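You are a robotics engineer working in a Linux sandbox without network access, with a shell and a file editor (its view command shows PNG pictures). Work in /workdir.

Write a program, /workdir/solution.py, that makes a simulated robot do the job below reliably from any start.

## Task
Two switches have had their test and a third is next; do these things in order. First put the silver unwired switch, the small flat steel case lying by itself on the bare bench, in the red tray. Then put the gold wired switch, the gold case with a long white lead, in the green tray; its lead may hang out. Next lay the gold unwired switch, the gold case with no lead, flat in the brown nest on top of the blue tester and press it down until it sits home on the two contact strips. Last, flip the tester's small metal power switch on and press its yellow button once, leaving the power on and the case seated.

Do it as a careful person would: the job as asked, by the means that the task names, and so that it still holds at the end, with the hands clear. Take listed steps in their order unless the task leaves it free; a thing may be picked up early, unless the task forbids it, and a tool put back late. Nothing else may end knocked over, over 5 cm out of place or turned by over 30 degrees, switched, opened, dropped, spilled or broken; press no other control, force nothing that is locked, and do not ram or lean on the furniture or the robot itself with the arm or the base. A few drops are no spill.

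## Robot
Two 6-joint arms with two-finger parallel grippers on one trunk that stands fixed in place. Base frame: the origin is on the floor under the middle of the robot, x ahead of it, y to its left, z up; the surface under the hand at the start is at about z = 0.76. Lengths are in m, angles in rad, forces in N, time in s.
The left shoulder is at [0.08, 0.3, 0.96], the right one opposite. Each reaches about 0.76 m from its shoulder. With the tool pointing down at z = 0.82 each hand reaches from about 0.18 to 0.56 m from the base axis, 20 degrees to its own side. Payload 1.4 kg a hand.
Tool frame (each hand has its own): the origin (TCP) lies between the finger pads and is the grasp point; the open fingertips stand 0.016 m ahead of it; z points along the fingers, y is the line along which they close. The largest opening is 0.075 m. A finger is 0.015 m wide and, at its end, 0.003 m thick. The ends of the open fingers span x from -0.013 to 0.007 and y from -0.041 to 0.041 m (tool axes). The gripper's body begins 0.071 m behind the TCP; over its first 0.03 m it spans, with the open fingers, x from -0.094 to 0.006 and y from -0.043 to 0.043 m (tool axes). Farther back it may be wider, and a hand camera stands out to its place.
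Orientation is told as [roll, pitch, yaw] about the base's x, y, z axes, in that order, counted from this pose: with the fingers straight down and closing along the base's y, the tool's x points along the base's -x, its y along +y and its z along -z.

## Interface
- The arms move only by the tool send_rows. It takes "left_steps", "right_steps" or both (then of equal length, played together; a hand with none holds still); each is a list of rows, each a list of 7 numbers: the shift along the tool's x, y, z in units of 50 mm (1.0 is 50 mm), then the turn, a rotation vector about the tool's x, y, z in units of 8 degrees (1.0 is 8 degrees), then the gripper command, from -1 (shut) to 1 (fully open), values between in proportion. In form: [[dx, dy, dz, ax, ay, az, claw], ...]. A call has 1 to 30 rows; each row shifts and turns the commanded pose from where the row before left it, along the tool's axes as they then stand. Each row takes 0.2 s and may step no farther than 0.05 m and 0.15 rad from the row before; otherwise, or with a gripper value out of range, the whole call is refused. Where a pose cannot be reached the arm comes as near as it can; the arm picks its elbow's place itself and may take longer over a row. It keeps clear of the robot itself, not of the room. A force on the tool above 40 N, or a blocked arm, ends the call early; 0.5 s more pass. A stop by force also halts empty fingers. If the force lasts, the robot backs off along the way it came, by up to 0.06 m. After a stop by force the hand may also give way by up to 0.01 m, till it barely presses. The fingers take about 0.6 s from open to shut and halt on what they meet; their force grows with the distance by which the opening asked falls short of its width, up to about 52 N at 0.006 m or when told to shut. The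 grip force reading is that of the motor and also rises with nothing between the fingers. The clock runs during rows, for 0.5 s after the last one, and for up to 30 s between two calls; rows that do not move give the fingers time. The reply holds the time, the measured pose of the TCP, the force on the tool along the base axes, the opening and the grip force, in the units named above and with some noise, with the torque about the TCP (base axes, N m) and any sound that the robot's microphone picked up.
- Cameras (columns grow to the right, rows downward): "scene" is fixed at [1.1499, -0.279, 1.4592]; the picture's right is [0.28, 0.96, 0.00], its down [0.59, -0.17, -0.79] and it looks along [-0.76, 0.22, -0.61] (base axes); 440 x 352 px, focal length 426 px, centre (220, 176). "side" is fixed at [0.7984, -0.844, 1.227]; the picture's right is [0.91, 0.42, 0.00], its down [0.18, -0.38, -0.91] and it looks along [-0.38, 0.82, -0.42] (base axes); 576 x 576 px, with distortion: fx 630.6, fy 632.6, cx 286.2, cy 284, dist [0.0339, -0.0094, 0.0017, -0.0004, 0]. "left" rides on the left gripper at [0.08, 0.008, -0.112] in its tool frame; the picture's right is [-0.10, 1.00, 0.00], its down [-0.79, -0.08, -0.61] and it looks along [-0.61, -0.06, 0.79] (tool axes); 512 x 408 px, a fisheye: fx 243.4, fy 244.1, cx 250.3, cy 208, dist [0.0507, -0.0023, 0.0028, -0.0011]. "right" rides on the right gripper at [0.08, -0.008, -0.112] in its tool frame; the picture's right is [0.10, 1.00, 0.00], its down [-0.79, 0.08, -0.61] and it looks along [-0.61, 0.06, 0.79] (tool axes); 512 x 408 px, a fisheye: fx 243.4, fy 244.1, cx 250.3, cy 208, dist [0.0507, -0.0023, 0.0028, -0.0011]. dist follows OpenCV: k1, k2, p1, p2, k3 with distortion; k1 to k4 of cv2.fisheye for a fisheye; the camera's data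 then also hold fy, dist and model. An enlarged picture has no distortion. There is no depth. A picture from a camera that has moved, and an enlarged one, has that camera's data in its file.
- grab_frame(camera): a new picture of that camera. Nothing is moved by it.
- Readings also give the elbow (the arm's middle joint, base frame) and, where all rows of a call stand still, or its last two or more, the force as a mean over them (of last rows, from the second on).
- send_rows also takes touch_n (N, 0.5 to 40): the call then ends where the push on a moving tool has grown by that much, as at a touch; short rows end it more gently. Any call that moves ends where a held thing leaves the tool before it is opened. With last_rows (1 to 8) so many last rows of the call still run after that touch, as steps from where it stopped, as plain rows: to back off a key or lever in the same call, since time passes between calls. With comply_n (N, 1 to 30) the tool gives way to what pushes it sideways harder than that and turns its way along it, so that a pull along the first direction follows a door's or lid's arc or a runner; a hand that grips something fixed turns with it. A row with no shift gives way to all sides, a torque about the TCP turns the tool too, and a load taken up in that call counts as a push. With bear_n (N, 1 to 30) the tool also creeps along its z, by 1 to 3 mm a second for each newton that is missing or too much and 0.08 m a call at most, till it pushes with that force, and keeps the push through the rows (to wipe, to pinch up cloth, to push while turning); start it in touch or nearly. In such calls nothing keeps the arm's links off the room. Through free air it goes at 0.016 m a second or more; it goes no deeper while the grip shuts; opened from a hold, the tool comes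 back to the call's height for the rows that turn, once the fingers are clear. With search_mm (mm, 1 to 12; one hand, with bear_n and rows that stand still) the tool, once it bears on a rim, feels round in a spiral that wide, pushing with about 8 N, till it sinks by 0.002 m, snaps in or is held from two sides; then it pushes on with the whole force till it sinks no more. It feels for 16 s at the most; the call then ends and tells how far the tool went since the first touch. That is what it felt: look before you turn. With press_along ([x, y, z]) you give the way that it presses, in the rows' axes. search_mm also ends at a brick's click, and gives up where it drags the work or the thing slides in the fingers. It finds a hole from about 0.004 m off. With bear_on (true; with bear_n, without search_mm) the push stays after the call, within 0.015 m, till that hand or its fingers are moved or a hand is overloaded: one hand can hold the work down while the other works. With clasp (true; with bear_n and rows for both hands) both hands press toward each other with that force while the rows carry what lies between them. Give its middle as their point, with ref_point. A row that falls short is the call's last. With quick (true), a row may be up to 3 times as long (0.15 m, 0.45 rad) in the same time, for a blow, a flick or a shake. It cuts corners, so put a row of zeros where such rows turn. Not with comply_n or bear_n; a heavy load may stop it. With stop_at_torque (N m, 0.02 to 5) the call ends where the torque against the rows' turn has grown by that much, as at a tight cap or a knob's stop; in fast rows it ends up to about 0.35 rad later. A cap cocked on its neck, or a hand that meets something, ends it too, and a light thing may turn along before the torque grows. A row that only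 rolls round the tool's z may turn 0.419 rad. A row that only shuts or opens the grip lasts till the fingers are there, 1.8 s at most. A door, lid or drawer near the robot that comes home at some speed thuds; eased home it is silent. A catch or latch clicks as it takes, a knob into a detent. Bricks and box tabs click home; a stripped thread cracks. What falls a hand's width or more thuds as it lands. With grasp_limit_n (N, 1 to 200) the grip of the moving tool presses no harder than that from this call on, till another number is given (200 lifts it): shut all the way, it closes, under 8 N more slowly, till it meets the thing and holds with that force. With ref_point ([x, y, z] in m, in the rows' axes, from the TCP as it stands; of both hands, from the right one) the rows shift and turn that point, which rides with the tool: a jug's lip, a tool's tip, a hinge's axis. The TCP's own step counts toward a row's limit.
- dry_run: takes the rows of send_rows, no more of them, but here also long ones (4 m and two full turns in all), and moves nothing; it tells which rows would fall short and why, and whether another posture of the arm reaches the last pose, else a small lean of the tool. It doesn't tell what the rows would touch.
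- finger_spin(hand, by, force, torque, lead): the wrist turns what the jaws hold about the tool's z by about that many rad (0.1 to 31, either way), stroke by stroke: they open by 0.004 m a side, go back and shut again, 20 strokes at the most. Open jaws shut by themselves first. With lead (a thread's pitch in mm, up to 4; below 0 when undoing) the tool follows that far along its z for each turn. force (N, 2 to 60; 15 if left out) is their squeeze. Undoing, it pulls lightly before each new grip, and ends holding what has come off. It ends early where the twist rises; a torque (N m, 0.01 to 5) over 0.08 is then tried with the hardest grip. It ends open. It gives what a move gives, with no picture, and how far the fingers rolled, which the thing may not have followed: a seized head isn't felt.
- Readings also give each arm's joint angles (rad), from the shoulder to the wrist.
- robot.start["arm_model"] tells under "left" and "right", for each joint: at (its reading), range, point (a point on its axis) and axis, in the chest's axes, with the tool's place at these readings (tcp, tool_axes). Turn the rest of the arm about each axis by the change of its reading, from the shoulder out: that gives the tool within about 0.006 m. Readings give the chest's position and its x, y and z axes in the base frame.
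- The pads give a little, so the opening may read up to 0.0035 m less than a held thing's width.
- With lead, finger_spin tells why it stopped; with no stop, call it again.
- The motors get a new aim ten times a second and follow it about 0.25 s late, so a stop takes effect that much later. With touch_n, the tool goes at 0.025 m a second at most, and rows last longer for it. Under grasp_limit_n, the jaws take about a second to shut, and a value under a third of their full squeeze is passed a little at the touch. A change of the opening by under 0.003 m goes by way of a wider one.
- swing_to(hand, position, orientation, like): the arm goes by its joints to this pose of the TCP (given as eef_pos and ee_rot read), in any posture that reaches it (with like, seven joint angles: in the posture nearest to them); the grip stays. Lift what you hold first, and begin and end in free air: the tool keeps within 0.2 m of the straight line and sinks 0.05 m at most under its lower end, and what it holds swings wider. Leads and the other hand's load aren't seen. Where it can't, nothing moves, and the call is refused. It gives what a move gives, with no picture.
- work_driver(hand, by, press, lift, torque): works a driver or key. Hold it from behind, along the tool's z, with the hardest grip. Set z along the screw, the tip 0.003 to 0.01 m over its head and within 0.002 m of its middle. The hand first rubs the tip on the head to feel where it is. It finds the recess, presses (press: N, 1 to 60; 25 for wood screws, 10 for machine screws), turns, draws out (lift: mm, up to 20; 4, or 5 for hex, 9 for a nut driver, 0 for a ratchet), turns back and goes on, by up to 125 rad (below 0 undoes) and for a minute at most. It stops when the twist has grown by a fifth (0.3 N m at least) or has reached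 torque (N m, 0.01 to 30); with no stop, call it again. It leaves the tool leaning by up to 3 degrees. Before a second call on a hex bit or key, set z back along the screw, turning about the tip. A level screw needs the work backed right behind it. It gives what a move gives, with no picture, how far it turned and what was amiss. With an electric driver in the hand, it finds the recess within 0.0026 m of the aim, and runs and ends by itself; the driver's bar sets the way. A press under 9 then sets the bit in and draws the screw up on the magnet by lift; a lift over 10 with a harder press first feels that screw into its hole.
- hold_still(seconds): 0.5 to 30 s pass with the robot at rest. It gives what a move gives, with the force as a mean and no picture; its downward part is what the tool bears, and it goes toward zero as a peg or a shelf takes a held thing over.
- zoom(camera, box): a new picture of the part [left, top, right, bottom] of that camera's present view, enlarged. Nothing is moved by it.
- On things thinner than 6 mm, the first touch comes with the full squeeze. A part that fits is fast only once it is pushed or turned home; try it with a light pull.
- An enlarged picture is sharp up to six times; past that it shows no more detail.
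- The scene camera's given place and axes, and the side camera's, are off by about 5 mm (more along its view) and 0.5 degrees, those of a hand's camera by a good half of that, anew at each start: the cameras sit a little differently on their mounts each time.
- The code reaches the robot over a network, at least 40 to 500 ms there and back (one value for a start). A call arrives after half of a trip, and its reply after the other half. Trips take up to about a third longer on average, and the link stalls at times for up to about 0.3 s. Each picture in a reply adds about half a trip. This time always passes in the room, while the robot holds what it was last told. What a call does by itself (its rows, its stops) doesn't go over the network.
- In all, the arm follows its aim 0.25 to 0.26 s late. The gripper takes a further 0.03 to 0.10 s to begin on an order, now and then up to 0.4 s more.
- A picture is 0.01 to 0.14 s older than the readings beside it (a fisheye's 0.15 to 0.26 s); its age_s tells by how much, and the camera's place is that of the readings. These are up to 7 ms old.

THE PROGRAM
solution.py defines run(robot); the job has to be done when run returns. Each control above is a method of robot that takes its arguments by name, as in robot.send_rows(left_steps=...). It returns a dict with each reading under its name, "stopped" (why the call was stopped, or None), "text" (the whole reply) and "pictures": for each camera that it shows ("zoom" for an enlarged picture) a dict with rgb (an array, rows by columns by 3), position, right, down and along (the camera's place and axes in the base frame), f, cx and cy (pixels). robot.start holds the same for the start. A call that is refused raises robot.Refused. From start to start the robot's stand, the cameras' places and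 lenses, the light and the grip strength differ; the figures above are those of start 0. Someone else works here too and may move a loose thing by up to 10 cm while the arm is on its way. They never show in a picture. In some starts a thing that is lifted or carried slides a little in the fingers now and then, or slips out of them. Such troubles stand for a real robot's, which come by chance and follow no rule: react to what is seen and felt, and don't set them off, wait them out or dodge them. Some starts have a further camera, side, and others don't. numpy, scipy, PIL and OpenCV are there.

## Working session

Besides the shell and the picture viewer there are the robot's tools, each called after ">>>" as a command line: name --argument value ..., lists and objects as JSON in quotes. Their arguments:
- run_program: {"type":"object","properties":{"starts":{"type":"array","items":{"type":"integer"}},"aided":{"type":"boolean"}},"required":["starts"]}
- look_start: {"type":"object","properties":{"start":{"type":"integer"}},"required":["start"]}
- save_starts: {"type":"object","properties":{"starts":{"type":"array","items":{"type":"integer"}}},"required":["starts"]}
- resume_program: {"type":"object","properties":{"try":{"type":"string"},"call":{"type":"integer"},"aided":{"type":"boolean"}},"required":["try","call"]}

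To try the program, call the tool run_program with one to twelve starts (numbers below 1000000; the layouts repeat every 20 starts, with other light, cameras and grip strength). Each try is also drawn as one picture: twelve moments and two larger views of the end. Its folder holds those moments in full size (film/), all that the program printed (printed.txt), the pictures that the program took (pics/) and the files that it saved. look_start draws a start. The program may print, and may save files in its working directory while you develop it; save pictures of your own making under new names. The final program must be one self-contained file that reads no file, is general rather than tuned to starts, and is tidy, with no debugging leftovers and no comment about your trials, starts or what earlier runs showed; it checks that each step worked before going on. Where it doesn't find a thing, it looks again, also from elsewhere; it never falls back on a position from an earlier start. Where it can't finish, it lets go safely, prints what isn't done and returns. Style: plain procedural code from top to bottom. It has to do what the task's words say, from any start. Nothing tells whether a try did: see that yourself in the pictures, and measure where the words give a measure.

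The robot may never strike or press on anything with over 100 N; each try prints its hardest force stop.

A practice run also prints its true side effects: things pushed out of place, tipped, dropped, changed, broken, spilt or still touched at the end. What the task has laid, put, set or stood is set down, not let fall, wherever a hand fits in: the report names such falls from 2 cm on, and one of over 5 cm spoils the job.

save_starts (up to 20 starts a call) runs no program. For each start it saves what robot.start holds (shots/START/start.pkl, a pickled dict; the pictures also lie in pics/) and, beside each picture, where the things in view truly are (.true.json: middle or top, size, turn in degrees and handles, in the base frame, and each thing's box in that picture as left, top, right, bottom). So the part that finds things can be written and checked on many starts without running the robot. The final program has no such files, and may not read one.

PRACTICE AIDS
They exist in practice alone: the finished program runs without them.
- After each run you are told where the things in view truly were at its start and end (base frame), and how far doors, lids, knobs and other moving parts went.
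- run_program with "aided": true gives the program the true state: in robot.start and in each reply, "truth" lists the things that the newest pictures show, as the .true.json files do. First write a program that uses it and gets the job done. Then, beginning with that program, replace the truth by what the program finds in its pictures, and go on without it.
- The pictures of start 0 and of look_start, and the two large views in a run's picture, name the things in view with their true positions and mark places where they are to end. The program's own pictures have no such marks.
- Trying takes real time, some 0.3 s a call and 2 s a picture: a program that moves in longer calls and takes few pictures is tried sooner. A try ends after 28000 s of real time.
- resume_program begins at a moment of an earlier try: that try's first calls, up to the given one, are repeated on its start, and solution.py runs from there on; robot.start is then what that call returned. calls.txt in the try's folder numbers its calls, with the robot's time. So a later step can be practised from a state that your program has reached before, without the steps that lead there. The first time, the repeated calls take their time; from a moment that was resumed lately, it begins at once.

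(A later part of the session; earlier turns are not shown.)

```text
truly, parts that move: tester power switch turns from -18 (shut) to 18 (open) degrees: -18 at the start, -18 to -18 on the way, -18 at the end; test button slides from 0 (shut) to 4 (open) mm: -0 at the start, -0 to -0 on the way, -0 at the end; cooling fan switch turns from -18 (shut) to 18 (open) degrees: -18 at the start, -18 to -18 on the way, -18 at the end; heat dial turns from 0 (shut) to 180 (open) degrees: 0 at the start, 0 to 0 on the way, 0 at the end
go left [0.48 0.28 0.95] t=2.0 p=[0.4819, 0.2803, 0.9468] rot=[0.002, -0.483, -0.003] F=[1.75, 1.0, 0.1] w=0.0748 None []
go left [0.5031 0.28   0.8388] t=4.2 p=[0.5048, 0.2777, 0.8469] rot=[-0.005, -0.639, 0.005] F=[-0.98, 0.53, 1.48] w=0.0492 None []
go left [0.5031 0.28   0.8038] t=6.3 p=[0.5024, 0.2801, 0.8047] rot=[-0.004, -0.626, 0.007] F=[0.43, -0.97, 2.22] w=0.0492 None []
go left [0.5031 0.28   0.9088] t=8.8 p=[0.5023, 0.2811, 0.8969] rot=[0.007, -0.599, -0.005] F=[-1.78, 0.69, -2.5] w=0.0492 None []
go left [0.6131 0.262  0.9248] t=11.0 p=[0.6131, 0.2632, 0.9372] rot=[0.0, -0.639, -0.01] F=[-8.89, 0.98, -2.23] w=0.0492 None []
go left [0.6431 0.282  0.8748] t=12.9 p=[0.6404, 0.2799, 0.8729] rot=[-0.002, -0.607, 0.009] F=[-9.81, -0.08, -0.73] w=0.0238 None []
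go left [0.6231 0.282  0.9148] t=15.1 p=[0.6279, 0.2802, 0.9089] rot=[-0.004, -0.749, 0.005] F=[6.22, -0.66, 0.63] w=0.0 None []
go left [0.6181 0.157  0.8948] t=17.2 p=[0.611, 0.1604, 0.8991] rot=[0.0, -0.756, -0.009] F=[-7.48, 2.42, -1.04] w=0.0 None []
go left [0.48 0.32 0.95] t=20.5 p=[0.4881, 0.3186, 0.9462] rot=[0.002, -0.506, 0.011] F=[4.91, 0.34, 0.14] w=0.0751 None []
go right [ 0.52 -0.24  0.95] t=22.8 p=[0.5187, -0.2396, 0.9537] rot=[0.003, -0.396, 0.002] F=[-8.3, -1.88, -2.65] w=0.0747 None []
go right [ 0.5357 -0.18    0.8497] t=25.2 p=[0.5386, -0.1809, 0.8531] rot=[0.005, -0.459, -0.004] F=[-1.73, -1.04, 1.78] w=0.0492 None []
go right [ 0.5457 -0.18    0.8097] t=27.3 p=[0.5434, -0.1803, 0.8072] rot=[0.002, -0.447, -0.003] F=[-3.69, -1.33, 1.44] w=0.0492 None []
go right [ 0.5257 -0.18    0.8697] t=29.5 p=[0.5247, -0.1797, 0.8546] rot=[-0.011, -0.426, 0.007] F=[-1.16, -0.52, -2.64] w=0.0492 None []
go right [ 0.5557 -0.29    0.8497] t=31.4 p=[0.5569, -0.2916, 0.8635] rot=[-0.002, -0.471, -0.011] F=[-7.52, 0.26, 0.39] w=0.0492 None []
go right [ 0.5657 -0.29    0.8097] t=33.5 p=[0.5657, -0.2907, 0.8099] rot=[-0.003, -0.456, 0.005] F=[-5.39, 0.0, 1.07] w=0.0492 None []
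go right [ 0.5457 -0.29    0.8697] t=35.8 p=[0.5458, -0.29, 0.8595] rot=[-0.003, -0.431, 0.005] F=[2.34, -0.06, -1.91] w=0.0492 None []
go right [ 0.43 -0.35  0.86] t=37.9 p=[0.4311, -0.3501, 0.8611] rot=[0.011, -0.448, -0.005] F=[5.1, -0.04, 0.06] w=0.0239 None []
go right [ 0.43 -0.1   0.86] t=41.1 p=[0.4287, -0.0977, 0.8662] rot=[0.009, -0.471, 0.007] F=[-4.91, -3.79, -0.06] w=0.0239 None []

start 7: the program ran to its end; ended at 39 s after 40 calls; force stops 0; side effects: none; picture: runs/005_start7/film.png
truly, at the start (base frame, m): unwired switch middle [0.55, -0.13, 0.764], turned -90.0 degrees; red parts tray top [0.43, -0.05, 0.763], turned -90.0 degrees; wired switch middle [0.57, -0.24, 0.764], turned -90.0 degrees; green parts tray top [0.43, -0.3, 0.763], turned -90.0 degrees; unwired switch middle [0.51, 0.33, 0.764], turned -90.0 degrees; tester nest top [0.65, 0.332, 0.83], turned -90.0 degrees; tester power switch middle [0.643, 0.207, 0.839], turned to -18.0 degrees (shut -18.0, open 18.0); test button middle [0.647, 0.26, 0.827], slid to -0.0 (shut 0.0, open 0.004); parts tray middle [0.43, -0.3, 0.78], turned -90.0 degrees; parts tray middle [0.43, -0.05, 0.78], turned -90.0 degrees; cooling fan switch middle [0.66, -0.086, 0.852], turned to -18.0 degrees (shut -18.0, open 18.0); switch lead middle [0.699, -0.141, 0.812]; wired switch middle [0.464, 0.649, 0.843], turned -47.0 degrees; heat dial middle [0.664, -0.031, 0.845], turned to 0.0 degrees (shut 0.0, open 180.0); switch bunch middle [0.623, 0.63, 0.789], turned -90.0 degrees; switch bunch middle [0.686, 0.582, 0.805], turned -90.0 degrees
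truly, at the end (base frame, m): unwired switch middle [0.55, -0.13, 0.764], turned -90.0 degrees; red parts tray top [0.43, -0.05, 0.763], turned -90.0 degrees; wired switch middle [0.57, -0.24, 0.764], turned -90.0 degrees; green parts tray top [0.43, -0.3, 0.763], turned -90.0 degrees; unwired switch middle [0.51, 0.33, 0.764], turned -90.0 degrees; tester nest top [0.65, 0.332, 0.83], turned -90.0 degrees; tester power switch middle [0.643, 0.207, 0.839], turned to -18.0 degrees (shut -18.0, open 18.0); test button middle [0.647, 0.26, 0.827], slid to -0.0 (shut 0.0, open 0.004); parts tray middle [0.43, -0.05, 0.78], turned -90.0 degrees; cooling fan switch middle [0.66, -0.086, 0.852], turned to -18.0 degrees (shut -18.0, open 18.0); heat dial middle [0.664, -0.031, 0.845], turned to 0.0 degrees (shut 0.0, open 180.0); parts tray middle [0.43, -0.3, 0.78], turned -90.0 degrees; switch lead middle [0.699, -0.141, 0.812]; wired switch middle [0.464, 0.649, 0.843], turned -47.0 degrees; switch bunch middle [0.686, 0.582, 0.805], turned -90.0 degrees; switch bunch middle [0.623, 0.63, 0.789], turned -90.0 degrees
truly, parts that move: tester power switch turns from -18 (shut) to 18 (open) degrees: -18 at the start, -18 to -18 on the way, -18 at the end; test button slides from 0 (shut) to 4 (open) mm: -0 at the start, -0 to -0 on the way, -0 at the end; cooling fan switch turns from -18 (shut) to 18 (open) degrees: -18 at the start, -18 to -18 on the way, -18 at the end; heat dial turns from 0 (shut) to 180 (open) degrees: 0 at the start, 0 to 0 on the way, 0 at the end
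go left [0.48 0.28 0.95] t=2.0 p=[0.4797, 0.28, 0.9455] rot=[-0.004, -0.487, 0.0] F=[5.5, 0.19, 1.31] w=0.0751 None []
go left [0.5031 0.33   0.8388] t=4.3 p=[0.5074, 0.3295, 0.8508] rot=[0.004, -0.641, 0.007] F=[0.24, -0.69, 2.38] w=0.049 None []
go left [0.5031 0.33   0.8038] t=6.2 p=[0.5031, 0.3314, 0.8029] rot=[0.002, -0.621, -0.003] F=[0.51, -0.54, 2.18] w=0.049 None []
go left [0.5031 0.33   0.9088] t=8.6 p=[0.4983, 0.33, 0.8968] rot=[0.0, -0.595, -0.003] F=[-1.25, -0.28, -2.8] w=0.049 None []
go left [0.6131 0.312  0.9248] t=10.7 p=[0.6125, 0.3127, 0.9365] rot=[0.0, -0.644, -0.002] F=[-8.5, 0.12, -2.12] w=0.049 None []
go left [0.6431 0.332  0.8748] t=12.5 p=[0.6421, 0.3295, 0.8747] rot=[0.003, -0.609, 0.002] F=[-10.07, -0.68, -0.74] w=0.0239 None []
go left [0.6231 0.332  0.9148] t=14.5 p=[0.6267, 0.3309, 0.9051] rot=[-0.005, -0.744, 0.001] F=[8.52, 0.18, 0.56] w=0.0002 None []
go left [0.6181 0.207  0.8948] t=16.5 p=[0.6163, 0.2101, 0.8984] rot=[0.005, -0.745, -0.009] F=[-3.39, 0.75, -0.55] w=0.0002 None []
go left [0.48 0.32 0.95] t=19.4 p=[0.4849, 0.3196, 0.9459] rot=[0.0, -0.517, 0.012] F=[5.94, -0.15, 1.15] w=0.0745 None []
go right [ 0.52 -0.24  0.95] t=21.7 p=[0.5191, -0.2399, 0.9504] rot=[-0.002, -0.396, 0.003] F=[-6.45, -1.43, -1.96] w=0.075 None []
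go right [ 0.5357 -0.13    0.8497] t=24.0 p=[0.5378, -0.1314, 0.8514] rot=[0.009, -0.457, 0.0] F=[-0.88, -0.67, 0.59] w=0.0491 None []
go right [ 0.5457 -0.13    0.8097] t=25.9 p=[0.5463, -0.1295, 0.8114] rot=[-0.005, -0.454, 0.0] F=[-3.04, -1.55, 1.45] w=0.0491 None []
go right [ 0.5257 -0.13    0.8697] t=28.1 p=[0.5273, -0.1307, 0.8593] rot=[-0.005, -0.44, 0.003] F=[2.25, 0.53, -1.37] w=0.0491 None []
go right [ 0.5557 -0.24    0.8497] t=30.0 p=[0.5517, -0.2386, 0.852] rot=[-0.003, -0.442, -0.009] F=[-0.24, 0.2, 0.11] w=0.0491 None []
go right [ 0.5657 -0.24    0.8097] t=31.9 p=[0.5646, -0.2405, 0.8166] rot=[0.002, -0.456, -0.002] F=[-4.49, -0.19, 0.76] w=0.0491 None []
go right [ 0.5457 -0.24    0.8697] t=33.8 p=[0.5503, -0.2404, 0.8626] rot=[0.003, -0.461, 0.0] F=[4.92, 0.3, -0.36] w=0.0491 None []
go right [ 0.43 -0.3   0.86] t=35.9 p=[0.4285, -0.2995, 0.8638] rot=[-0.004, -0.44, 0.003] F=[4.43, 0.8, -0.29] w=0.0239 None []
go right [ 0.43 -0.05  0.86] t=39.0 p=[0.4277, -0.0507, 0.865] rot=[0.014, -0.455, 0.003] F=[-4.93, -4.04, -0.77] w=0.0239 None []

start 8: the program ran to its end; ended at 44 s after 40 calls; force stops 0; side effects: none; picture: runs/005_start8/film.png
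truly, at the start (base frame, m): unwired switch middle [0.55, -0.18, 0.764], turned -90.0 degrees; red parts tray top [0.43, -0.1, 0.763], turned -90.0 degrees; wired switch middle [0.57, -0.29, 0.764], turned -90.0 degrees; green parts tray top [0.43, -0.35, 0.763], turned -90.0 degrees; unwired switch middle [0.51, 0.28, 0.764], turned -90.0 degrees; tester nest top [0.65, 0.282, 0.83], turned -90.0 degrees; tester power switch middle [0.643, 0.157, 0.839], turned to -18.0 degrees (shut -18.0, open 18.0); test button middle [0.647, 0.21, 0.827], slid to -0.0 (shut 0.0, open 0.004); parts tray middle [0.43, -0.35, 0.78], turned -90.0 degrees; parts tray middle [0.43, -0.1, 0.78], turned -90.0 degrees; cooling fan switch middle [0.66, -0.136, 0.852], turned to -18.0 degrees (shut -18.0, open 18.0); wired switch middle [0.464, 0.599, 0.843], turned -47.0 degrees; switch lead middle [0.699, -0.191, 0.812]; heat dial middle [0.664, -0.081, 0.845], turned to 0.0 degrees (shut 0.0, open 180.0); steel case middle [0.417, 0.631, 0.764], turned -110.0 degrees; switch bunch middle [0.623, 0.58, 0.789], turned -90.0 degrees
truly, at the end (base frame, m): unwired switch middle [0.55, -0.18, 0.764], turned -90.0 degrees; red parts tray top [0.43, -0.1, 0.763], turned -90.0 degrees; wired switch middle [0.57, -0.29, 0.764], turned -90.0 degrees; green parts tray top [0.43, -0.35, 0.763], turned -90.0 degrees; unwired switch middle [0.51, 0.28, 0.764], turned -90.0 degrees; tester nest top [0.65, 0.282, 0.83], turned -90.0 degrees; tester power switch middle [0.643, 0.157, 0.839], turned to -18.0 degrees (shut -18.0, open 18.0); test button middle [0.647, 0.21, 0.827], slid to -0.0 (shut 0.0, open 0.004); parts tray middle [0.43, -0.1, 0.78], turned -90.0 degrees; cooling fan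 switch middle [0.66, -0.136, 0.852], turned to -18.0 degrees (shut -18.0, open 18.0); heat dial middle [0.664, -0.081, 0.845], turned to 0.0 degrees (shut 0.0, open 180.0); parts tray middle [0.43, -0.35, 0.78], turned -90.0 degrees; switch lead middle [0.699, -0.191, 0.812]; wired switch middle [0.464, 0.599, 0.843], turned -47.0 degrees; switch bunch middle [0.686, 0.532, 0.805], turned -90.0 degrees; switch bunch middle [0.623, 0.58, 0.789], turned -90.0 degrees
truly, parts that move: tester power switch turns from -18 (shut) to 18 (open) degrees: -18 at the start, -18 to -18 on the way, -18 at the end; test button slides from 0 (shut) to 4 (open) mm: -0 at the start, -0 to -0 on the way, -0 at the end; cooling fan switch turns from -18 (shut) to 18 (open) degrees: -18 at the start, -18 to -18 on the way, -18 at the end; heat dial turns from 0 (shut) to 180 (open) degrees: 0 at the start, 0 to 0 on the way, 0 at the end
go left [0.48 0.28 0.95] t=2.1 p=[0.4804, 0.281, 0.9459] rot=[0.002, -0.485, -0.005] F=[4.68, 0.65, 0.87] w=0.075 None []
go left [0.5031 0.28   0.8388] t=4.5 p=[0.5055, 0.2794, 0.8485] rot=[-0.009, -0.641, 0.005] F=[-0.06, 0.7, 2.46] w=0.0489 None []
go left [0.5031 0.28   0.8038] t=6.8 p=[0.5034, 0.2806, 0.8034] rot=[0.0, -0.625, 0.005] F=[-0.62, 0.32, 1.95] w=0.0489 None []
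go left [0.5031 0.28   0.9088] t=9.5 p=[0.501, 0.28, 0.8969] rot=[0.005, -0.592, 0.002] F=[-0.33, 0.78, -2.52] w=0.0489 None []
go left [0.6131 0.262  0.9248] t=11.8 p=[0.6137, 0.2623, 0.9384] rot=[-0.003, -0.647, -0.003] F=[-8.9, 1.23, -1.86] w=0.0489 None []
go left [0.6431 0.282  0.8748] t=13.9 p=[0.6412, 0.2785, 0.8742] rot=[0.005, -0.613, -0.003] F=[-9.56, -0.17, -1.11] w=0.024 None []
go left [0.6231 0.282  0.9148] t=16.2 p=[0.6246, 0.2809, 0.9042] rot=[-0.002, -0.733, 0.002] F=[7.14, -1.22, 0.16] w=0.0 None []
go left [0.6181 0.157  0.8948] t=18.3 p=[0.6193, 0.1585, 0.905] rot=[-0.007, -0.768, -0.002] F=[-8.1, 2.68, -1.03] w=0.0 None []
go left [0.48 0.32 0.95] t=21.8 p=[0.4804, 0.3197, 0.9435] rot=[0.012, -0.495, 0.006] F=[6.04, -0.27, 1.06] w=0.075 None []
go right [ 0.52 -0.24  0.95] t=24.0 p=[0.5184, -0.2412, 0.953] rot=[0.003, -0.403, 0.001] F=[-7.22, -1.58, -2.07] w=0.0751 None []
go right [ 0.5357 -0.18    0.8497] t=26.5 p=[0.5388, -0.1799, 0.8547] rot=[0.002, -0.454, 0.0] F=[-1.36, -0.77, 1.93] w=0.0491 None []
go right [ 0.5457 -0.18    0.8097] t=28.8 p=[0.5462, -0.1789, 0.8097] rot=[0.002, -0.452, -0.002] F=[0.01, -0.16, 2.63] w=0.0491 None []
go right [ 0.5257 -0.18    0.8697] t=31.2 p=[0.5262, -0.1808, 0.8576] rot=[-0.002, -0.438, 0.002] F=[6.11, 0.66, -1.02] w=0.0491 None []
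go right [ 0.5557 -0.29    0.8497] t=33.1 p=[0.553, -0.2907, 0.8594] rot=[-0.007, -0.464, -0.007] F=[-7.53, 0.12, -0.25] w=0.0491 None []
go right [ 0.5657 -0.29    0.8097] t=35.4 p=[0.5651, -0.2886, 0.809] rot=[0.002, -0.447, -0.002] F=[-4.32, 0.35, 0.7] w=0.0491 None []
go right [ 0.5457 -0.29    0.8697] t=37.8 p=[0.5478, -0.2897, 0.861] rot=[0.002, -0.438, 0.0] F=[5.41, 0.45, -0.69] w=0.0491 None []
go right [ 0.43 -0.35  0.86] t=40.0 p=[0.4283, -0.3501, 0.8606] rot=[0.0, -0.433, -0.002] F=[4.94, 0.03, -0.76] w=0.0239 None []
go right [ 0.43 -0.1   0.86] t=43.2 p=[0.4289, -0.1009, 0.8662] rot=[0.009, -0.475, 0.007] F=[-3.6, -2.22, -0.67] w=0.0239 None []

start 9: the program ran to its end; ended at 45 s after 40 calls; force stops 0; side effects: none; picture: runs/005_start9/film.png
truly, at the start (base frame, m): unwired switch middle [0.55, -0.23, 0.764], turned -90.0 degrees; red parts tray top [0.43, -0.15, 0.763], turned -90.0 degrees; wired switch middle [0.57, -0.34, 0.764], turned -90.0 degrees; green parts tray top [0.43, -0.4, 0.763], turned -90.0 degrees; unwired switch middle [0.51, 0.23, 0.764], turned -90.0 degrees; tester nest top [0.65, 0.232, 0.83], turned -90.0 degrees; tester power switch middle [0.643, 0.107, 0.839], turned to -18.0 degrees (shut -18.0, open 18.0); test button middle [0.647, 0.16, 0.827], slid to -0.0 (shut 0.0, open 0.004); parts tray middle [0.43, -0.4, 0.78], turned -90.0 degrees; parts tray middle [0.43, -0.15, 0.78], turned -90.0 degrees; wired switch middle [0.464, 0.549, 0.843], turned -47.0 degrees; cooling fan switch middle [0.66, -0.186, 0.852], turned to -18.0 degrees (shut -18.0, open 18.0); steel case middle [0.417, 0.581, 0.764], turned -110.0 degrees; switch lead middle [0.699, -0.241, 0.812]; heat dial middle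 [0.664, -0.131, 0.845], turned to 0.0 degrees (shut 0.0, open 180.0); wired switch middle [0.477, 0.6, 0.805], turned -159.0 degrees
truly, at the end (base frame, m): unwired switch middle [0.55, -0.23, 0.764], turned -90.0 degrees; red parts tray top [0.43, -0.15, 0.763], turned -90.0 degrees; wired switch middle [0.57, -0.34, 0.764], turned -90.0 degrees; green parts tray top [0.43, -0.4, 0.763], turned -90.0 degrees; unwired switch middle [0.51, 0.23, 0.764], turned -90.0 degrees; tester nest top [0.65, 0.232, 0.83], turned -90.0 degrees; tester power switch middle [0.643, 0.107, 0.839], turned to -18.0 degrees (shut -18.0, open 18.0); test button middle [0.647, 0.16, 0.827], slid to -0.0 (shut 0.0, open 0.004); parts tray middle [0.43, -0.15, 0.78], turned -90.0 degrees; cooling fan switch middle [0.66, -0.186, 0.852], turned to -18.0 degrees (shut -18.0, open 18.0); heat dial middle [0.664, -0.131, 0.845], turned to 0.0 degrees (shut 0.0, open 180.0); wired switch middle [0.464, 0.549, 0.843], turned -47.0 degrees; parts tray middle [0.43, -0.4, 0.78], turned -90.0 degrees; switch bunch middle [0.623, 0.53, 0.789], turned -90.0 degrees; switch bunch middle [0.686, 0.482, 0.805], turned -90.0 degrees; switch lead middle [0.699, -0.241, 0.812]
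truly, parts that move: tester power switch turns from -18 (shut) to 18 (open) degrees: -18 at the start, -18 to -18 on the way, -18 at the end; test button slides from 0 (shut) to 4 (open) mm: -0 at the start, -0 to -0 on the way, -0 at the end; cooling fan switch turns from -18 (shut) to 18 (open) degrees: -18 at the start, -18 to -18 on the way, -18 at the end; heat dial turns from 0 (shut) to 180 (open) degrees: 0 at the start, 0 to 0 on the way, 0 at the end
go left [0.48 0.28 0.95] t=2.1 p=[0.4806, 0.2785, 0.9462] rot=[-0.005, -0.487, 0.0] F=[5.06, 0.52, 0.92] w=0.0746 None []
go left [0.5031 0.23   0.8388] t=4.6 p=[0.5068, 0.231, 0.8477] rot=[0.002, -0.646, 0.0] F=[0.86, 0.64, 2.18] w=0.0488 None []
go left [0.5031 0.23   0.8038] t=7.0 p=[0.5031, 0.2321, 0.8027] rot=[0.003, -0.614, -0.002] F=[0.2, -0.19, 1.82] w=0.0488 None []
go left [0.5031 0.23   0.9088] t=9.6 p=[0.4986, 0.2312, 0.8969] rot=[0.007, -0.595, -0.007] F=[-0.3, 0.81, -2.59] w=0.0488 None []
go left [0.6131 0.212  0.9248] t=12.0 p=[0.6165, 0.21, 0.9402] rot=[-0.009, -0.653, 0.01] F=[-8.53, 1.49, -2.1] w=0.0488 None []
go left [0.6431 0.232  0.8748] t=14.1 p=[0.6392, 0.2325, 0.8742] rot=[0.007, -0.606, -0.002] F=[-8.11, 0.79, -0.52] w=0.0238 None []
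go left [0.6231 0.232  0.9148] t=16.5 p=[0.6239, 0.2328, 0.9076] rot=[-0.007, -0.73, 0.007] F=[8.11, -0.97, 0.51] w=0.0002 None []
go left [0.6181 0.107  0.8948] t=18.7 p=[0.617, 0.1048, 0.903] rot=[-0.004, -0.773, -0.007] F=[-8.27, 3.67, -1.54] w=0.0002 None []
go left [0.48 0.32 0.95] t=22.5 p=[0.4829, 0.3203, 0.9431] rot=[0.009, -0.501, 0.01] F=[5.47, 0.13, 0.9] w=0.075 None []
go right [ 0.52 -0.24  0.95] t=24.9 p=[0.5196, -0.2386, 0.9536] rot=[0.003, -0.403, 0.002] F=[-2.76, -0.72, -0.36] w=0.0748 None []
go right [ 0.5357 -0.23    0.8497] t=27.2 p=[0.5373, -0.2343, 0.8509] rot=[0.005, -0.456, 0.001] F=[-1.86, -0.4, 1.84] w=0.0491 None []
go right [ 0.5457 -0.23    0.8097] t=29.6 p=[0.543, -0.2275, 0.8076] rot=[-0.002, -0.44, 0.0] F=[-5.71, -1.33, 1.26] w=0.0491 None []
go right [ 0.5257 -0.23    0.8697] t=32.1 p=[0.5305, -0.2282, 0.8625] rot=[0.002, -0.45, 0.002] F=[4.16, 0.09, -0.57] w=0.0491 None []
go right [ 0.5557 -0.34    0.8497] t=34.1 p=[0.552, -0.3401, 0.8568] rot=[-0.014, -0.455, -0.003] F=[-5.25, 0.29, 0.02] w=0.0491 None []
go right [ 0.5657 -0.34    0.8097] t=36.4 p=[0.5607, -0.3394, 0.8092] rot=[0.005, -0.44, -0.005] F=[-6.0, 1.09, 0.28] w=0.0491 None []
go right [ 0.5457 -0.34    0.8697] t=38.9 p=[0.5481, -0.34, 0.8587] rot=[0.002, -0.436, 0.004] F=[-0.05, 0.38, -2.22] w=0.0491 None []
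go right [ 0.43 -0.4   0.86] t=41.1 p=[0.4297, -0.4006, 0.8658] rot=[0.002, -0.456, -0.007] F=[4.94, -0.97, -0.02] w=0.0238 None []
go right [ 0.43 -0.15  0.86] t=44.4 p=[0.4277, -0.151, 0.8643] rot=[0.004, -0.471, 0.007] F=[-4.95, -2.67, -0.39] w=0.0238 None []

start 11: the program ran to its end; ended at 35 s after 40 calls; force stops 0; side effects: none; picture: runs/005_start11/film.png
truly, at the start (base frame, m): unwired switch middle [0.55, -0.18, 0.764], turned -90.0 degrees; red parts tray top [0.43, -0.1, 0.763], turned -90.0 degrees; wired switch middle [0.57, -0.29, 0.764], turned -90.0 degrees; green parts tray top [0.43, -0.35, 0.763], turned -90.0 degrees; unwired switch middle [0.51, 0.28, 0.764], turned -90.0 degrees; tester nest top [0.65, 0.282, 0.83], turned -90.0 degrees; tester power switch middle [0.643, 0.157, 0.839], turned to -18.0 degrees (shut -18.0, open 18.0); test button middle [0.647, 0.21, 0.827], slid to -0.0 (shut 0.0, open 0.004); parts tray middle [0.43, -0.35, 0.78], turned -90.0 degrees; parts tray middle [0.43, -0.1, 0.78], turned -90.0 degrees; cooling fan switch middle [0.66, -0.136, 0.852], turned to -18.0 degrees (shut -18.0, open 18.0); wired switch middle [0.464, 0.599, 0.843], turned -47.0 degrees; switch lead middle [0.699, -0.191, 0.812]; heat dial middle [0.664, -0.081, 0.845], turned to 0.0 degrees (shut 0.0, open 180.0); steel case middle [0.417, 0.631, 0.764], turned -110.0 degrees; switch bunch middle [0.623, 0.58, 0.789], turned -90.0 degrees
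truly, at the end (base frame, m): unwired switch middle [0.55, -0.18, 0.764], turned -90.0 degrees; red parts tray top [0.43, -0.1, 0.763], turned -90.0 degrees; wired switch middle [0.57, -0.29, 0.764], turned -90.0 degrees; green parts tray top [0.43, -0.35, 0.763], turned -90.0 degrees; unwired switch middle [0.51, 0.28, 0.764], turned -90.0 degrees; tester nest top [0.65, 0.282, 0.83], turned -90.0 degrees; tester power switch middle [0.643, 0.157, 0.839], turned to -18.0 degrees (shut -18.0, open 18.0); test button middle [0.647, 0.21, 0.827], slid to -0.0 (shut 0.0, open 0.004); parts tray middle [0.43, -0.1, 0.78], turned -90.0 degrees; cooling fan switch middle [0.66, -0.136, 0.852], turned to -18.0 degrees (shut -18.0, open 18.0); heat dial middle [0.664, -0.081, 0.845], turned to 0.0 degrees (shut 0.0, open 180.0); parts tray middle [0.43, -0.35, 0.78], turned -90.0 degrees; switch lead middle [0.699, -0.191, 0.812]; wired switch middle [0.464, 0.599, 0.843], turned -47.0 degrees; switch bunch middle [0.686, 0.532, 0.805], turned -90.0 degrees; switch bunch middle [0.623, 0.58, 0.789], turned -90.0 degrees
truly, parts that move: tester power switch turns from -18 (shut) to 18 (open) degrees: -18 at the start, -18 to -18 on the way, -18 at the end; test button slides from 0 (shut) to 4 (open) mm: -0 at the start, -0 to -0 on the way, -0 at the end; cooling fan switch turns from -18 (shut) to 18 (open) degrees: -18 at the start, -18 to -18 on the way, -18 at the end; heat dial turns from 0 (shut) to 180 (open) degrees: 0 at the start, 0 to 0 on the way, 0 at the end
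go left [0.48 0.28 0.95] t=2.0 p=[0.4793, 0.2803, 0.948] rot=[-0.003, -0.487, 0.0] F=[4.03, 0.08, 1.32] w=0.0751 None []
go left [0.5031 0.28   0.8388] t=3.9 p=[0.5066, 0.2805, 0.8472] rot=[0.002, -0.642, 0.002] F=[0.11, 0.83, 1.93] w=0.0488 None []
go left [0.5031 0.28   0.8038] t=5.4 p=[0.5048, 0.2802, 0.8035] rot=[0.003, -0.623, -0.002] F=[0.85, 0.08, 2.02] w=0.0488 None []
go left [0.5031 0.28   0.9088] t=7.4 p=[0.4967, 0.2806, 0.8951] rot=[0.003, -0.599, -0.003] F=[-0.39, 0.41, -3.11] w=0.0488 None []
go left [0.6131 0.262  0.9248] t=9.5 p=[0.6163, 0.2625, 0.9383] rot=[-0.007, -0.635, 0.0] F=[-7.66, 1.15, -1.78] w=0.0488 None []
go left [0.6431 0.282  0.8748] t=11.1 p=[0.6411, 0.279, 0.8729] rot=[0.004, -0.609, 0.002] F=[-10.82, 0.11, -1.09] w=0.024 None []
go left [0.6231 0.282  0.9148] t=12.7 p=[0.6269, 0.2831, 0.9058] rot=[-0.007, -0.745, 0.005] F=[5.34, -0.49, 0.03] w=0.0 None []
go left [0.6181 0.157  0.8948] t=14.7 p=[0.6165, 0.1584, 0.9036] rot=[-0.002, -0.763, -0.007] F=[-6.73, 2.39, -0.24] w=0.0 None []
go left [0.48 0.32 0.95] t=17.5 p=[0.481, 0.3172, 0.9446] rot=[0.009, -0.505, 0.004] F=[4.39, -0.78, 0.5] w=0.0749 None []
go right [ 0.52 -0.24  0.95] t=19.6 p=[0.518, -0.2402, 0.9522] rot=[0.005, -0.401, -0.002] F=[-3.0, -1.44, -0.58] w=0.075 None []
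go right [ 0.5357 -0.18    0.8497] t=21.7 p=[0.5394, -0.1795, 0.8544] rot=[0.002, -0.461, 0.003] F=[0.07, -0.3, 1.84] w=0.049 None []
go right [ 0.5457 -0.18    0.8097] t=23.2 p=[0.5446, -0.1785, 0.8108] rot=[0.0, -0.452, -0.002] F=[-0.47, -0.3, 2.18] w=0.049 None []
go right [ 0.5257 -0.18    0.8697] t=25.0 p=[0.5264, -0.1824, 0.8589] rot=[-0.005, -0.433, 0.001] F=[4.87, 0.99, -1.01] w=0.049 None []
go right [ 0.5557 -0.29    0.8497] t=26.8 p=[0.553, -0.2902, 0.8578] rot=[-0.003, -0.456, -0.007] F=[-7.64, -0.21, -0.14] w=0.049 None []
go right [ 0.5657 -0.29    0.8097] t=28.4 p=[0.5655, -0.2894, 0.8087] rot=[0.004, -0.447, 0.0] F=[-5.06, 0.35, 0.53] w=0.049 None []
go right [ 0.5457 -0.29    0.8697] t=30.1 p=[0.5505, -0.2893, 0.8608] rot=[0.002, -0.449, 0.002] F=[3.9, -0.11, -0.36] w=0.049 None []
go right [ 0.43 -0.35  0.86] t=32.1 p=[0.4272, -0.3512, 0.8627] rot=[0.0, -0.438, -0.002] F=[4.4, 0.0, 0.22] w=0.0241 None []
go right [ 0.43 -0.1   0.86] t=35.0 p=[0.4281, -0.1017, 0.8636] rot=[0.003, -0.462, 0.009] F=[-4.26, -3.1, -0.3] w=0.0241 None []

start 13: the program ran to its end; ended at 41 s after 40 calls; force stops 0; side effects: none; picture: runs/005_start13/film.png
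truly, at the start (base frame, m): unwired switch middle [0.55, -0.13, 0.764], turned -90.0 degrees; red parts tray top [0.43, -0.05, 0.763], turned -90.0 degrees; wired switch middle [0.57, -0.24, 0.764], turned -90.0 degrees; green parts tray top [0.43, -0.3, 0.763], turned -90.0 degrees; unwired switch middle [0.51, 0.33, 0.764], turned -90.0 degrees; tester nest top [0.65, 0.332, 0.83], turned -90.0 degrees; tester power switch middle [0.643, 0.207, 0.839], turned to -18.0 degrees (shut -18.0, open 18.0); test button middle [0.647, 0.26, 0.827], slid to -0.0 (shut 0.0, open 0.004); parts tray middle [0.43, -0.3, 0.78], turned -90.0 degrees; parts tray middle [0.43, -0.05, 0.78], turned -90.0 degrees; cooling fan switch middle [0.66, -0.086, 0.852], turned to -18.0 degrees (shut -18.0, open 18.0); switch lead middle [0.699, -0.141, 0.812]; wired switch middle [0.464, 0.649, 0.843], turned -47.0 degrees; heat dial middle [0.664, -0.031, 0.845], turned to 0.0 degrees (shut 0.0, open 180.0); switch bunch middle [0.623, 0.63, 0.789], turned -90.0 degrees; switch bunch middle [0.686, 0.582, 0.805], turned -90.0 degrees
truly, at the end (base frame, m): unwired switch middle [0.55, -0.13, 0.764], turned -90.0 degrees; red parts tray top [0.43, -0.05, 0.763], turned -90.0 degrees; wired switch middle [0.57, -0.24, 0.764], turned -90.0 degrees; green parts tray top [0.43, -0.3, 0.763], turned -90.0 degrees; unwired switch middle [0.51, 0.33, 0.764], turned -90.0 degrees; tester nest top [0.65, 0.332, 0.83], turned -90.0 degrees; tester power switch middle [0.643, 0.207, 0.839], turned to -18.0 degrees (shut -18.0, open 18.0); test button middle [0.647, 0.26, 0.827], slid to -0.0 (shut 0.0, open 0.004); parts tray middle [0.43, -0.05, 0.78], turned -90.0 degrees; cooling fan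 switch middle [0.66, -0.086, 0.852], turned to -18.0 degrees (shut -18.0, open 18.0); heat dial middle [0.664, -0.031, 0.845], turned to 0.0 degrees (shut 0.0, open 180.0); parts tray middle [0.43, -0.3, 0.78], turned -90.0 degrees; switch lead middle [0.699, -0.141, 0.812]; wired switch middle [0.464, 0.649, 0.843], turned -47.0 degrees; switch bunch middle [0.686, 0.582, 0.805], turned -90.0 degrees; switch bunch middle [0.623, 0.63, 0.789], turned -90.0 degrees
truly, parts that move: tester power switch turns from -18 (shut) to 18 (open) degrees: -18 at the start, -18 to -18 on the way, -18 at the end; test button slides from 0 (shut) to 4 (open) mm: -0 at the start, -0 to -0 on the way, -0 at the end; cooling fan switch turns from -18 (shut) to 18 (open) degrees: -18 at the start, -18 to -18 on the way, -18 at the end; heat dial turns from 0 (shut) to 180 (open) degrees: 0 at the start, 0 to 0 on the way, 0 at the end
go left [0.48 0.28 0.95] t=2.0 p=[0.4792, 0.282, 0.9456] rot=[-0.009, -0.485, 0.002] F=[3.16, 0.38, -0.22] w=0.075 None []
go left [0.5031 0.33   0.8388] t=4.2 p=[0.506, 0.3301, 0.8482] rot=[0.009, -0.639, 0.0] F=[1.19, -0.65, 1.76] w=0.0488 None []
go left [0.5031 0.33   0.8038] t=6.3 p=[0.5039, 0.3293, 0.8031] rot=[0.0, -0.621, -0.003] F=[0.69, -0.83, 2.21] w=0.0488 None []
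go left [0.5031 0.33   0.9088] t=8.8 p=[0.4998, 0.3301, 0.8963] rot=[0.0, -0.599, 0.0] F=[0.1, -1.11, -2.65] w=0.0488 None []
go left [0.6131 0.312  0.9248] t=11.0 p=[0.6128, 0.3119, 0.9396] rot=[-0.003, -0.64, -0.002] F=[-7.14, 0.24, -1.93] w=0.0488 None []
go left [0.6431 0.332  0.8748] t=13.0 p=[0.6407, 0.3325, 0.8727] rot=[0.0, -0.609, 0.008] F=[-10.16, -0.92, -0.88] w=0.024 None []
go left [0.6231 0.332  0.9148] t=15.1 p=[0.6248, 0.3304, 0.9068] rot=[-0.002, -0.743, -0.002] F=[8.22, -0.48, 0.71] w=0.0 None []
go left [0.6181 0.207  0.8948] t=17.2 p=[0.6169, 0.2077, 0.9024] rot=[0.004, -0.759, -0.009] F=[-5.21, 1.15, -0.18] w=0.0 None []
go left [0.48 0.32 0.95] t=20.3 p=[0.4826, 0.3178, 0.9436] rot=[0.0, -0.499, 0.006] F=[3.71, 0.06, 0.37] w=0.075 None []
go right [ 0.52 -0.24  0.95] t=22.6 p=[0.519, -0.2402, 0.9536] rot=[0.005, -0.4, 0.0] F=[-7.84, -2.13, -2.06] w=0.075 None []
go right [ 0.5357 -0.13    0.8497] t=25.2 p=[0.5332, -0.1289, 0.8487] rot=[-0.005, -0.438, 0.002] F=[-5.3, -2.44, -0.42] w=0.0491 None []
go right [ 0.5457 -0.13    0.8097] t=27.3 p=[0.5492, -0.1269, 0.8129] rot=[0.004, -0.466, -0.002] F=[-3.17, -0.58, 1.44] w=0.0491 None []
go right [ 0.5257 -0.13    0.8697] t=29.6 p=[0.5288, -0.1333, 0.8594] rot=[0.0, -0.452, 0.004] F=[5.9, 1.97, -0.17] w=0.0491 None []
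go right [ 0.5557 -0.24    0.8497] t=31.5 p=[0.5542, -0.2402, 0.855] rot=[-0.007, -0.443, -0.002] F=[-0.04, -0.07, 0.74] w=0.0491 None []
go right [ 0.5657 -0.24    0.8097] t=33.6 p=[0.5667, -0.2386, 0.8159] rot=[0.002, -0.461, -0.001] F=[1.46, 0.7, 2.05] w=0.0491 None []
go right [ 0.5457 -0.24    0.8697] t=35.7 p=[0.5417, -0.242, 0.858] rot=[-0.002, -0.435, 0.0] F=[0.97, 0.22, -0.58] w=0.0491 None []
go right [ 0.43 -0.3   0.86] t=37.8 p=[0.4311, -0.2986, 0.8635] rot=[0.0, -0.445, -0.002] F=[4.3, 0.73, 0.08] w=0.0241 None []
go right [ 0.43 -0.05  0.86] t=41.0 p=[0.4326, -0.0495, 0.863] rot=[0.018, -0.461, 0.002] F=[-5.32, -4.86, -0.51] w=0.0241 None []

start 14: the program ran to its end; ended at 54 s after 40 calls; force stops 0; side effects: none; picture: runs/005_start14/film.png
truly, at the start (base frame, m): unwired switch middle [0.55, -0.18, 0.764], turned -90.0 degrees; red parts tray top [0.43, -0.1, 0.763], turned -90.0 degrees; wired switch middle [0.57, -0.29, 0.764], turned -90.0 degrees; green parts tray top [0.43, -0.35, 0.763], turned -90.0 degrees; unwired switch middle [0.51, 0.28, 0.764], turned -90.0 degrees; tester nest top [0.65, 0.282, 0.83], turned -90.0 degrees; tester power switch middle [0.643, 0.157, 0.839], turned to -18.0 degrees (shut -18.0, open 18.0); test button middle [0.647, 0.21, 0.827], slid to -0.0 (shut 0.0, open 0.004); parts tray middle [0.43, -0.35, 0.78], turned -90.0 degrees; parts tray middle [0.43, -0.1, 0.78], turned -90.0 degrees; cooling fan switch middle [0.66, -0.136, 0.852], turned to -18.0 degrees (shut -18.0, open 18.0); wired switch middle [0.464, 0.599, 0.843], turned -47.0 degrees; switch lead middle [0.699, -0.191, 0.812]; heat dial middle [0.664, -0.081, 0.845], turned to 0.0 degrees (shut 0.0, open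 180.0); steel case middle [0.417, 0.631, 0.764], turned -110.0 degrees; switch bunch middle [0.623, 0.58, 0.789], turned -90.0 degrees
truly, at the end (base frame, m): unwired switch middle [0.55, -0.18, 0.764], turned -90.0 degrees; red parts tray top [0.43, -0.1, 0.763], turned -90.0 degrees; wired switch middle [0.57, -0.29, 0.764], turned -90.0 degrees; green parts tray top [0.43, -0.35, 0.763], turned -90.0 degrees; unwired switch middle [0.51, 0.28, 0.764], turned -90.0 degrees; tester nest top [0.65, 0.282, 0.83], turned -90.0 degrees; tester power switch middle [0.643, 0.157, 0.839], turned to -18.0 degrees (shut -18.0, open 18.0); test button middle [0.647, 0.21, 0.827], slid to -0.0 (shut 0.0, open 0.004); parts tray middle [0.43, -0.1, 0.78], turned -90.0 degrees; cooling fan switch middle [0.66, -0.136, 0.852], turned to -18.0 degrees (shut -18.0, open 18.0); heat dial middle [0.664, -0.081, 0.845], turned to 0.0 degrees (shut 0.0, open 180.0); parts tray middle [0.43, -0.35, 0.78], turned -90.0 degrees; switch lead middle [0.699, -0.191, 0.812]; wired switch middle [0.464, 0.599, 0.843], turned -47.0 degrees; switch bunch middle [0.686, 0.532, 0.805], turned -90.0 degrees; switch bunch middle [0.623, 0.58, 0.789], turned -90.0 degrees
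truly, parts that move: tester power switch turns from -18 (shut) to 18 (open) degrees: -18 at the start, -18 to -18 on the way, -18 at the end; test button slides from 0 (shut) to 4 (open) mm: -0 at the start, -0 to -0 on the way, -0 at the end; cooling fan switch turns from -18 (shut) to 18 (open) degrees: -18 at the start, -18 to -18 on the way, -18 at the end; heat dial turns from 0 (shut) to 180 (open) degrees: 0 at the start, 0 to 0 on the way, 0 at the end
go left [0.48 0.28 0.95] t=2.1 p=[0.4797, 0.2805, 0.9471] rot=[-0.002, -0.487, -0.001] F=[5.56, 0.76, 0.81] w=0.075 None []
go left [0.5031 0.28   0.8388] t=4.8 p=[0.5072, 0.2795, 0.8478] rot=[-0.005, -0.646, 0.003] F=[0.57, 0.14, 1.96] w=0.0488 None []
go left [0.5031 0.28   0.8038] t=8.1 p=[0.5016, 0.28, 0.8029] rot=[-0.004, -0.616, 0.002] F=[1.35, -0.06, 2.01] w=0.0488 None []
go left [0.5031 0.28   0.9088] t=11.6 p=[0.4996, 0.2793, 0.8958] rot=[0.0, -0.593, 0.0] F=[-0.33, 0.47, -2.69] w=0.0488 None []
go left [0.6131 0.262  0.9248] t=14.4 p=[0.6152, 0.2642, 0.9412] rot=[0.005, -0.651, -0.002] F=[-3.14, 0.79, -0.07] w=0.0488 None []
go left [0.6431 0.282  0.8748] t=17.0 p=[0.639, 0.2796, 0.8731] rot=[0.005, -0.606, 0.005] F=[-7.57, 0.0, 0.02] w=0.024 None []
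go left [0.6231 0.282  0.9148] t=20.0 p=[0.6265, 0.2813, 0.9055] rot=[-0.002, -0.735, 0.0] F=[7.45, -0.62, 0.0] w=0.0 None []
go left [0.6181 0.157  0.8948] t=22.3 p=[0.6157, 0.16, 0.9013] rot=[0.003, -0.773, -0.012] F=[-8.47, 2.68, -0.62] w=0.0 None []
go left [0.48 0.32 0.95] t=26.6 p=[0.4842, 0.3189, 0.9464] rot=[0.001, -0.498, 0.014] F=[5.63, -0.08, 0.74] w=0.0749 None []
go right [ 0.52 -0.24  0.95] t=29.1 p=[0.5181, -0.2392, 0.953] rot=[0.0, -0.402, 0.002] F=[-3.02, -0.61, -0.55] w=0.0749 None []
go right [ 0.5357 -0.18    0.8497] t=32.1 p=[0.5388, -0.1813, 0.854] rot=[0.011, -0.459, -0.005] F=[-0.95, -0.58, 1.86] w=0.0491 None []
go right [ 0.5457 -0.18    0.8097] t=35.1 p=[0.5442, -0.1816, 0.8096] rot=[-0.003, -0.445, 0.0] F=[-2.87, -0.73, 1.44] w=0.0491 None []
go right [ 0.5257 -0.18    0.8697] t=38.4 p=[0.5262, -0.1803, 0.8581] rot=[-0.007, -0.436, 0.007] F=[5.76, 1.11, -0.43] w=0.0491 None []
go right [ 0.5557 -0.29    0.8497] t=40.6 p=[0.5539, -0.2884, 0.86] rot=[-0.007, -0.467, -0.009] F=[-3.01, 0.33, 0.89] w=0.0491 None []
go right [ 0.5657 -0.29    0.8097] t=43.8 p=[0.5638, -0.2906, 0.8074] rot=[0.007, -0.444, 0.002] F=[-7.4, 0.5, 0.67] w=0.0491 None []
go right [ 0.5457 -0.29    0.8697] t=47.0 p=[0.5488, -0.2895, 0.862] rot=[0.002, -0.442, 0.005] F=[5.56, -0.02, -0.98] w=0.0491 None []
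go right [ 0.43 -0.35  0.86] t=49.3 p=[0.4289, -0.3491, 0.8599] rot=[-0.003, -0.443, -0.002] F=[4.89, -0.05, -0.86] w=0.0239 None []
go right [ 0.43 -0.1   0.86] t=53.1 p=[0.4312, -0.1014, 0.8656] rot=[0.005, -0.461, 0.004] F=[-4.67, -3.4, -0.34] w=0.0239 None []

start 16: the program ran to its end; ended at 40 s after 40 calls; force stops 0; side effects: none; picture: runs/005_start16/film.png
truly, at the start (base frame, m): unwired switch middle [0.55, -0.13, 0.764], turned -90.0 degrees; red parts tray top [0.43, -0.05, 0.763], turned -90.0 degrees; wired switch middle [0.57, -0.24, 0.764], turned -90.0 degrees; green parts tray top [0.43, -0.3, 0.763], turned -90.0 degrees; unwired switch middle [0.51, 0.33, 0.764], turned -90.0 degrees; tester nest top [0.65, 0.332, 0.83], turned -90.0 degrees; tester power switch middle [0.643, 0.207, 0.839], turned to -18.0 degrees (shut -18.0, open 18.0); test button middle [0.647, 0.26, 0.827], slid to -0.0 (shut 0.0, open 0.004); parts tray middle [0.43, -0.3, 0.78], turned -90.0 degrees; parts tray middle [0.43, -0.05, 0.78], turned -90.0 degrees; cooling fan switch middle [0.66, -0.086, 0.852], turned to -18.0 degrees (shut -18.0, open 18.0); switch lead middle [0.699, -0.141, 0.812]; wired switch middle [0.464, 0.649, 0.843], turned -47.0 degrees; heat dial middle [0.664, -0.031, 0.845], turned to 0.0 degrees (shut 0.0, open 180.0); switch bunch middle [0.623, 0.63, 0.789], turned -90.0 degrees; steel case middle [0.417, 0.681, 0.764], turned -110.0 degrees
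truly, at the end (base frame, m): unwired switch middle [0.55, -0.13, 0.764], turned -90.0 degrees; red parts tray top [0.43, -0.05, 0.763], turned -90.0 degrees; wired switch middle [0.57, -0.24, 0.764], turned -90.0 degrees; green parts tray top [0.43, -0.3, 0.763], turned -90.0 degrees; unwired switch middle [0.51, 0.33, 0.764], turned -90.0 degrees; tester nest top [0.65, 0.332, 0.83], turned -90.0 degrees; tester power switch middle [0.643, 0.207, 0.839], turned to -18.0 degrees (shut -18.0, open 18.0); test button middle [0.647, 0.26, 0.827], slid to -0.0 (shut 0.0, open 0.004); parts tray middle [0.43, -0.05, 0.78], turned -90.0 degrees; cooling fan switch middle [0.66, -0.086, 0.852], turned to -18.0 degrees (shut -18.0, open 18.0); heat dial middle [0.664, -0.031, 0.845], turned to 0.0 degrees (shut 0.0, open 180.0); parts tray middle [0.43, -0.3, 0.78], turned -90.0 degrees; switch lead middle [0.699, -0.141, 0.812]; wired switch middle [0.464, 0.649, 0.843], turned -47.0 degrees; switch bunch middle [0.686, 0.582, 0.805], turned -90.0 degrees; switch bunch middle [0.623, 0.63, 0.789], turned -90.0 degrees
truly, parts that move: tester power switch turns from -18 (shut) to 18 (open) degrees: -18 at the start, -18 to -18 on the way, -18 at the end; test button slides from 0 (shut) to 4 (open) mm: -0 at the start, -0 to -0 on the way, -0 at the end; cooling fan switch turns from -18 (shut) to 18 (open) degrees: -18 at the start, -18 to -18 on the way, -18 at the end; heat dial turns from 0 (shut) to 180 (open) degrees: 0 at the start, 0 to 0 on the way, 0 at the end
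go left [0.48 0.28 0.95] t=2.1 p=[0.4815, 0.2795, 0.9481] rot=[0.002, -0.489, -0.007] F=[5.26, 0.54, 0.84] w=0.0748 None []
go left [0.5031 0.33   0.8388] t=4.4 p=[0.5053, 0.3315, 0.847] rot=[0.003, -0.639, 0.007] F=[1.4, -0.48, 2.65] w=0.0491 None []
go left [0.5031 0.33   0.8038] t=6.4 p=[0.5024, 0.33, 0.8032] rot=[-0.005, -0.618, 0.006] F=[0.05, 0.07, 2.71] w=0.0491 None []
go left [0.5031 0.33   0.9088] t=8.8 p=[0.4996, 0.3296, 0.8966] rot=[-0.003, -0.602, 0.0] F=[0.3, -0.32, -2.69] w=0.0491 None []
go left [0.6131 0.312  0.9248] t=10.9 p=[0.6143, 0.3115, 0.9383] rot=[0.0, -0.641, -0.01] F=[-7.99, 0.29, -1.36] w=0.0491 None []
go left [0.6431 0.332  0.8748] t=12.9 p=[0.6395, 0.3295, 0.8737] rot=[0.0, -0.606, 0.007] F=[-9.56, -0.88, -0.68] w=0.0237 None []
go left [0.6231 0.332  0.9148] t=14.8 p=[0.6265, 0.3313, 0.9049] rot=[0.002, -0.736, 0.0] F=[6.95, -0.05, 0.47] w=0.0 None []
go left [0.6181 0.207  0.8948] t=16.9 p=[0.6176, 0.2092, 0.8968] rot=[0.003, -0.763, -0.014] F=[5.01, -0.62, 1.28] w=0.0 None []
go left [0.48 0.32 0.95] t=19.9 p=[0.4819, 0.3185, 0.9491] rot=[-0.003, -0.506, 0.01] F=[3.41, -0.23, -0.06] w=0.0745 None []
go right [ 0.52 -0.24  0.95] t=22.2 p=[0.5173, -0.2405, 0.9518] rot=[0.005, -0.398, 0.005] F=[-6.74, -1.56, -2.07] w=0.0747 None []
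go right [ 0.5357 -0.13    0.8497] t=24.8 p=[0.5361, -0.1315, 0.8507] rot=[0.002, -0.452, -0.004] F=[-5.35, -2.26, 0.83] w=0.049 None []
go right [ 0.5457 -0.13    0.8097] t=26.8 p=[0.5459, -0.1288, 0.8098] rot=[0.0, -0.45, -0.005] F=[-4.91, -1.88, 0.79] w=0.049 None []
go right [ 0.5257 -0.13    0.8697] t=29.0 p=[0.5309, -0.1301, 0.863] rot=[-0.003, -0.452, 0.004] F=[5.99, 2.12, -0.3] w=0.049 None []
go right [ 0.5557 -0.24    0.8497] t=30.9 p=[0.5509, -0.2407, 0.8489] rot=[-0.01, -0.438, 0.002] F=[0.66, 0.11, -0.04] w=0.049 None []
go right [ 0.5657 -0.24    0.8097] t=32.9 p=[0.5675, -0.238, 0.8182] rot=[0.003, -0.471, 0.002] F=[-1.2, 0.38, 1.15] w=0.049 None []
go right [ 0.5457 -0.24    0.8697] t=34.8 p=[0.5478, -0.24, 0.8631] rot=[0.002, -0.447, 0.004] F=[5.09, 0.93, -0.58] w=0.049 None []
go right [ 0.43 -0.3   0.86] t=36.9 p=[0.4295, -0.2997, 0.8607] rot=[-0.004, -0.433, -0.007] F=[4.55, 0.74, 0.04] w=0.024 None []
go right [ 0.43 -0.05  0.86] t=40.0 p=[0.4279, -0.0509, 0.8677] rot=[0.014, -0.461, -0.002] F=[-4.86, -4.35, -0.46] w=0.024 None []
```

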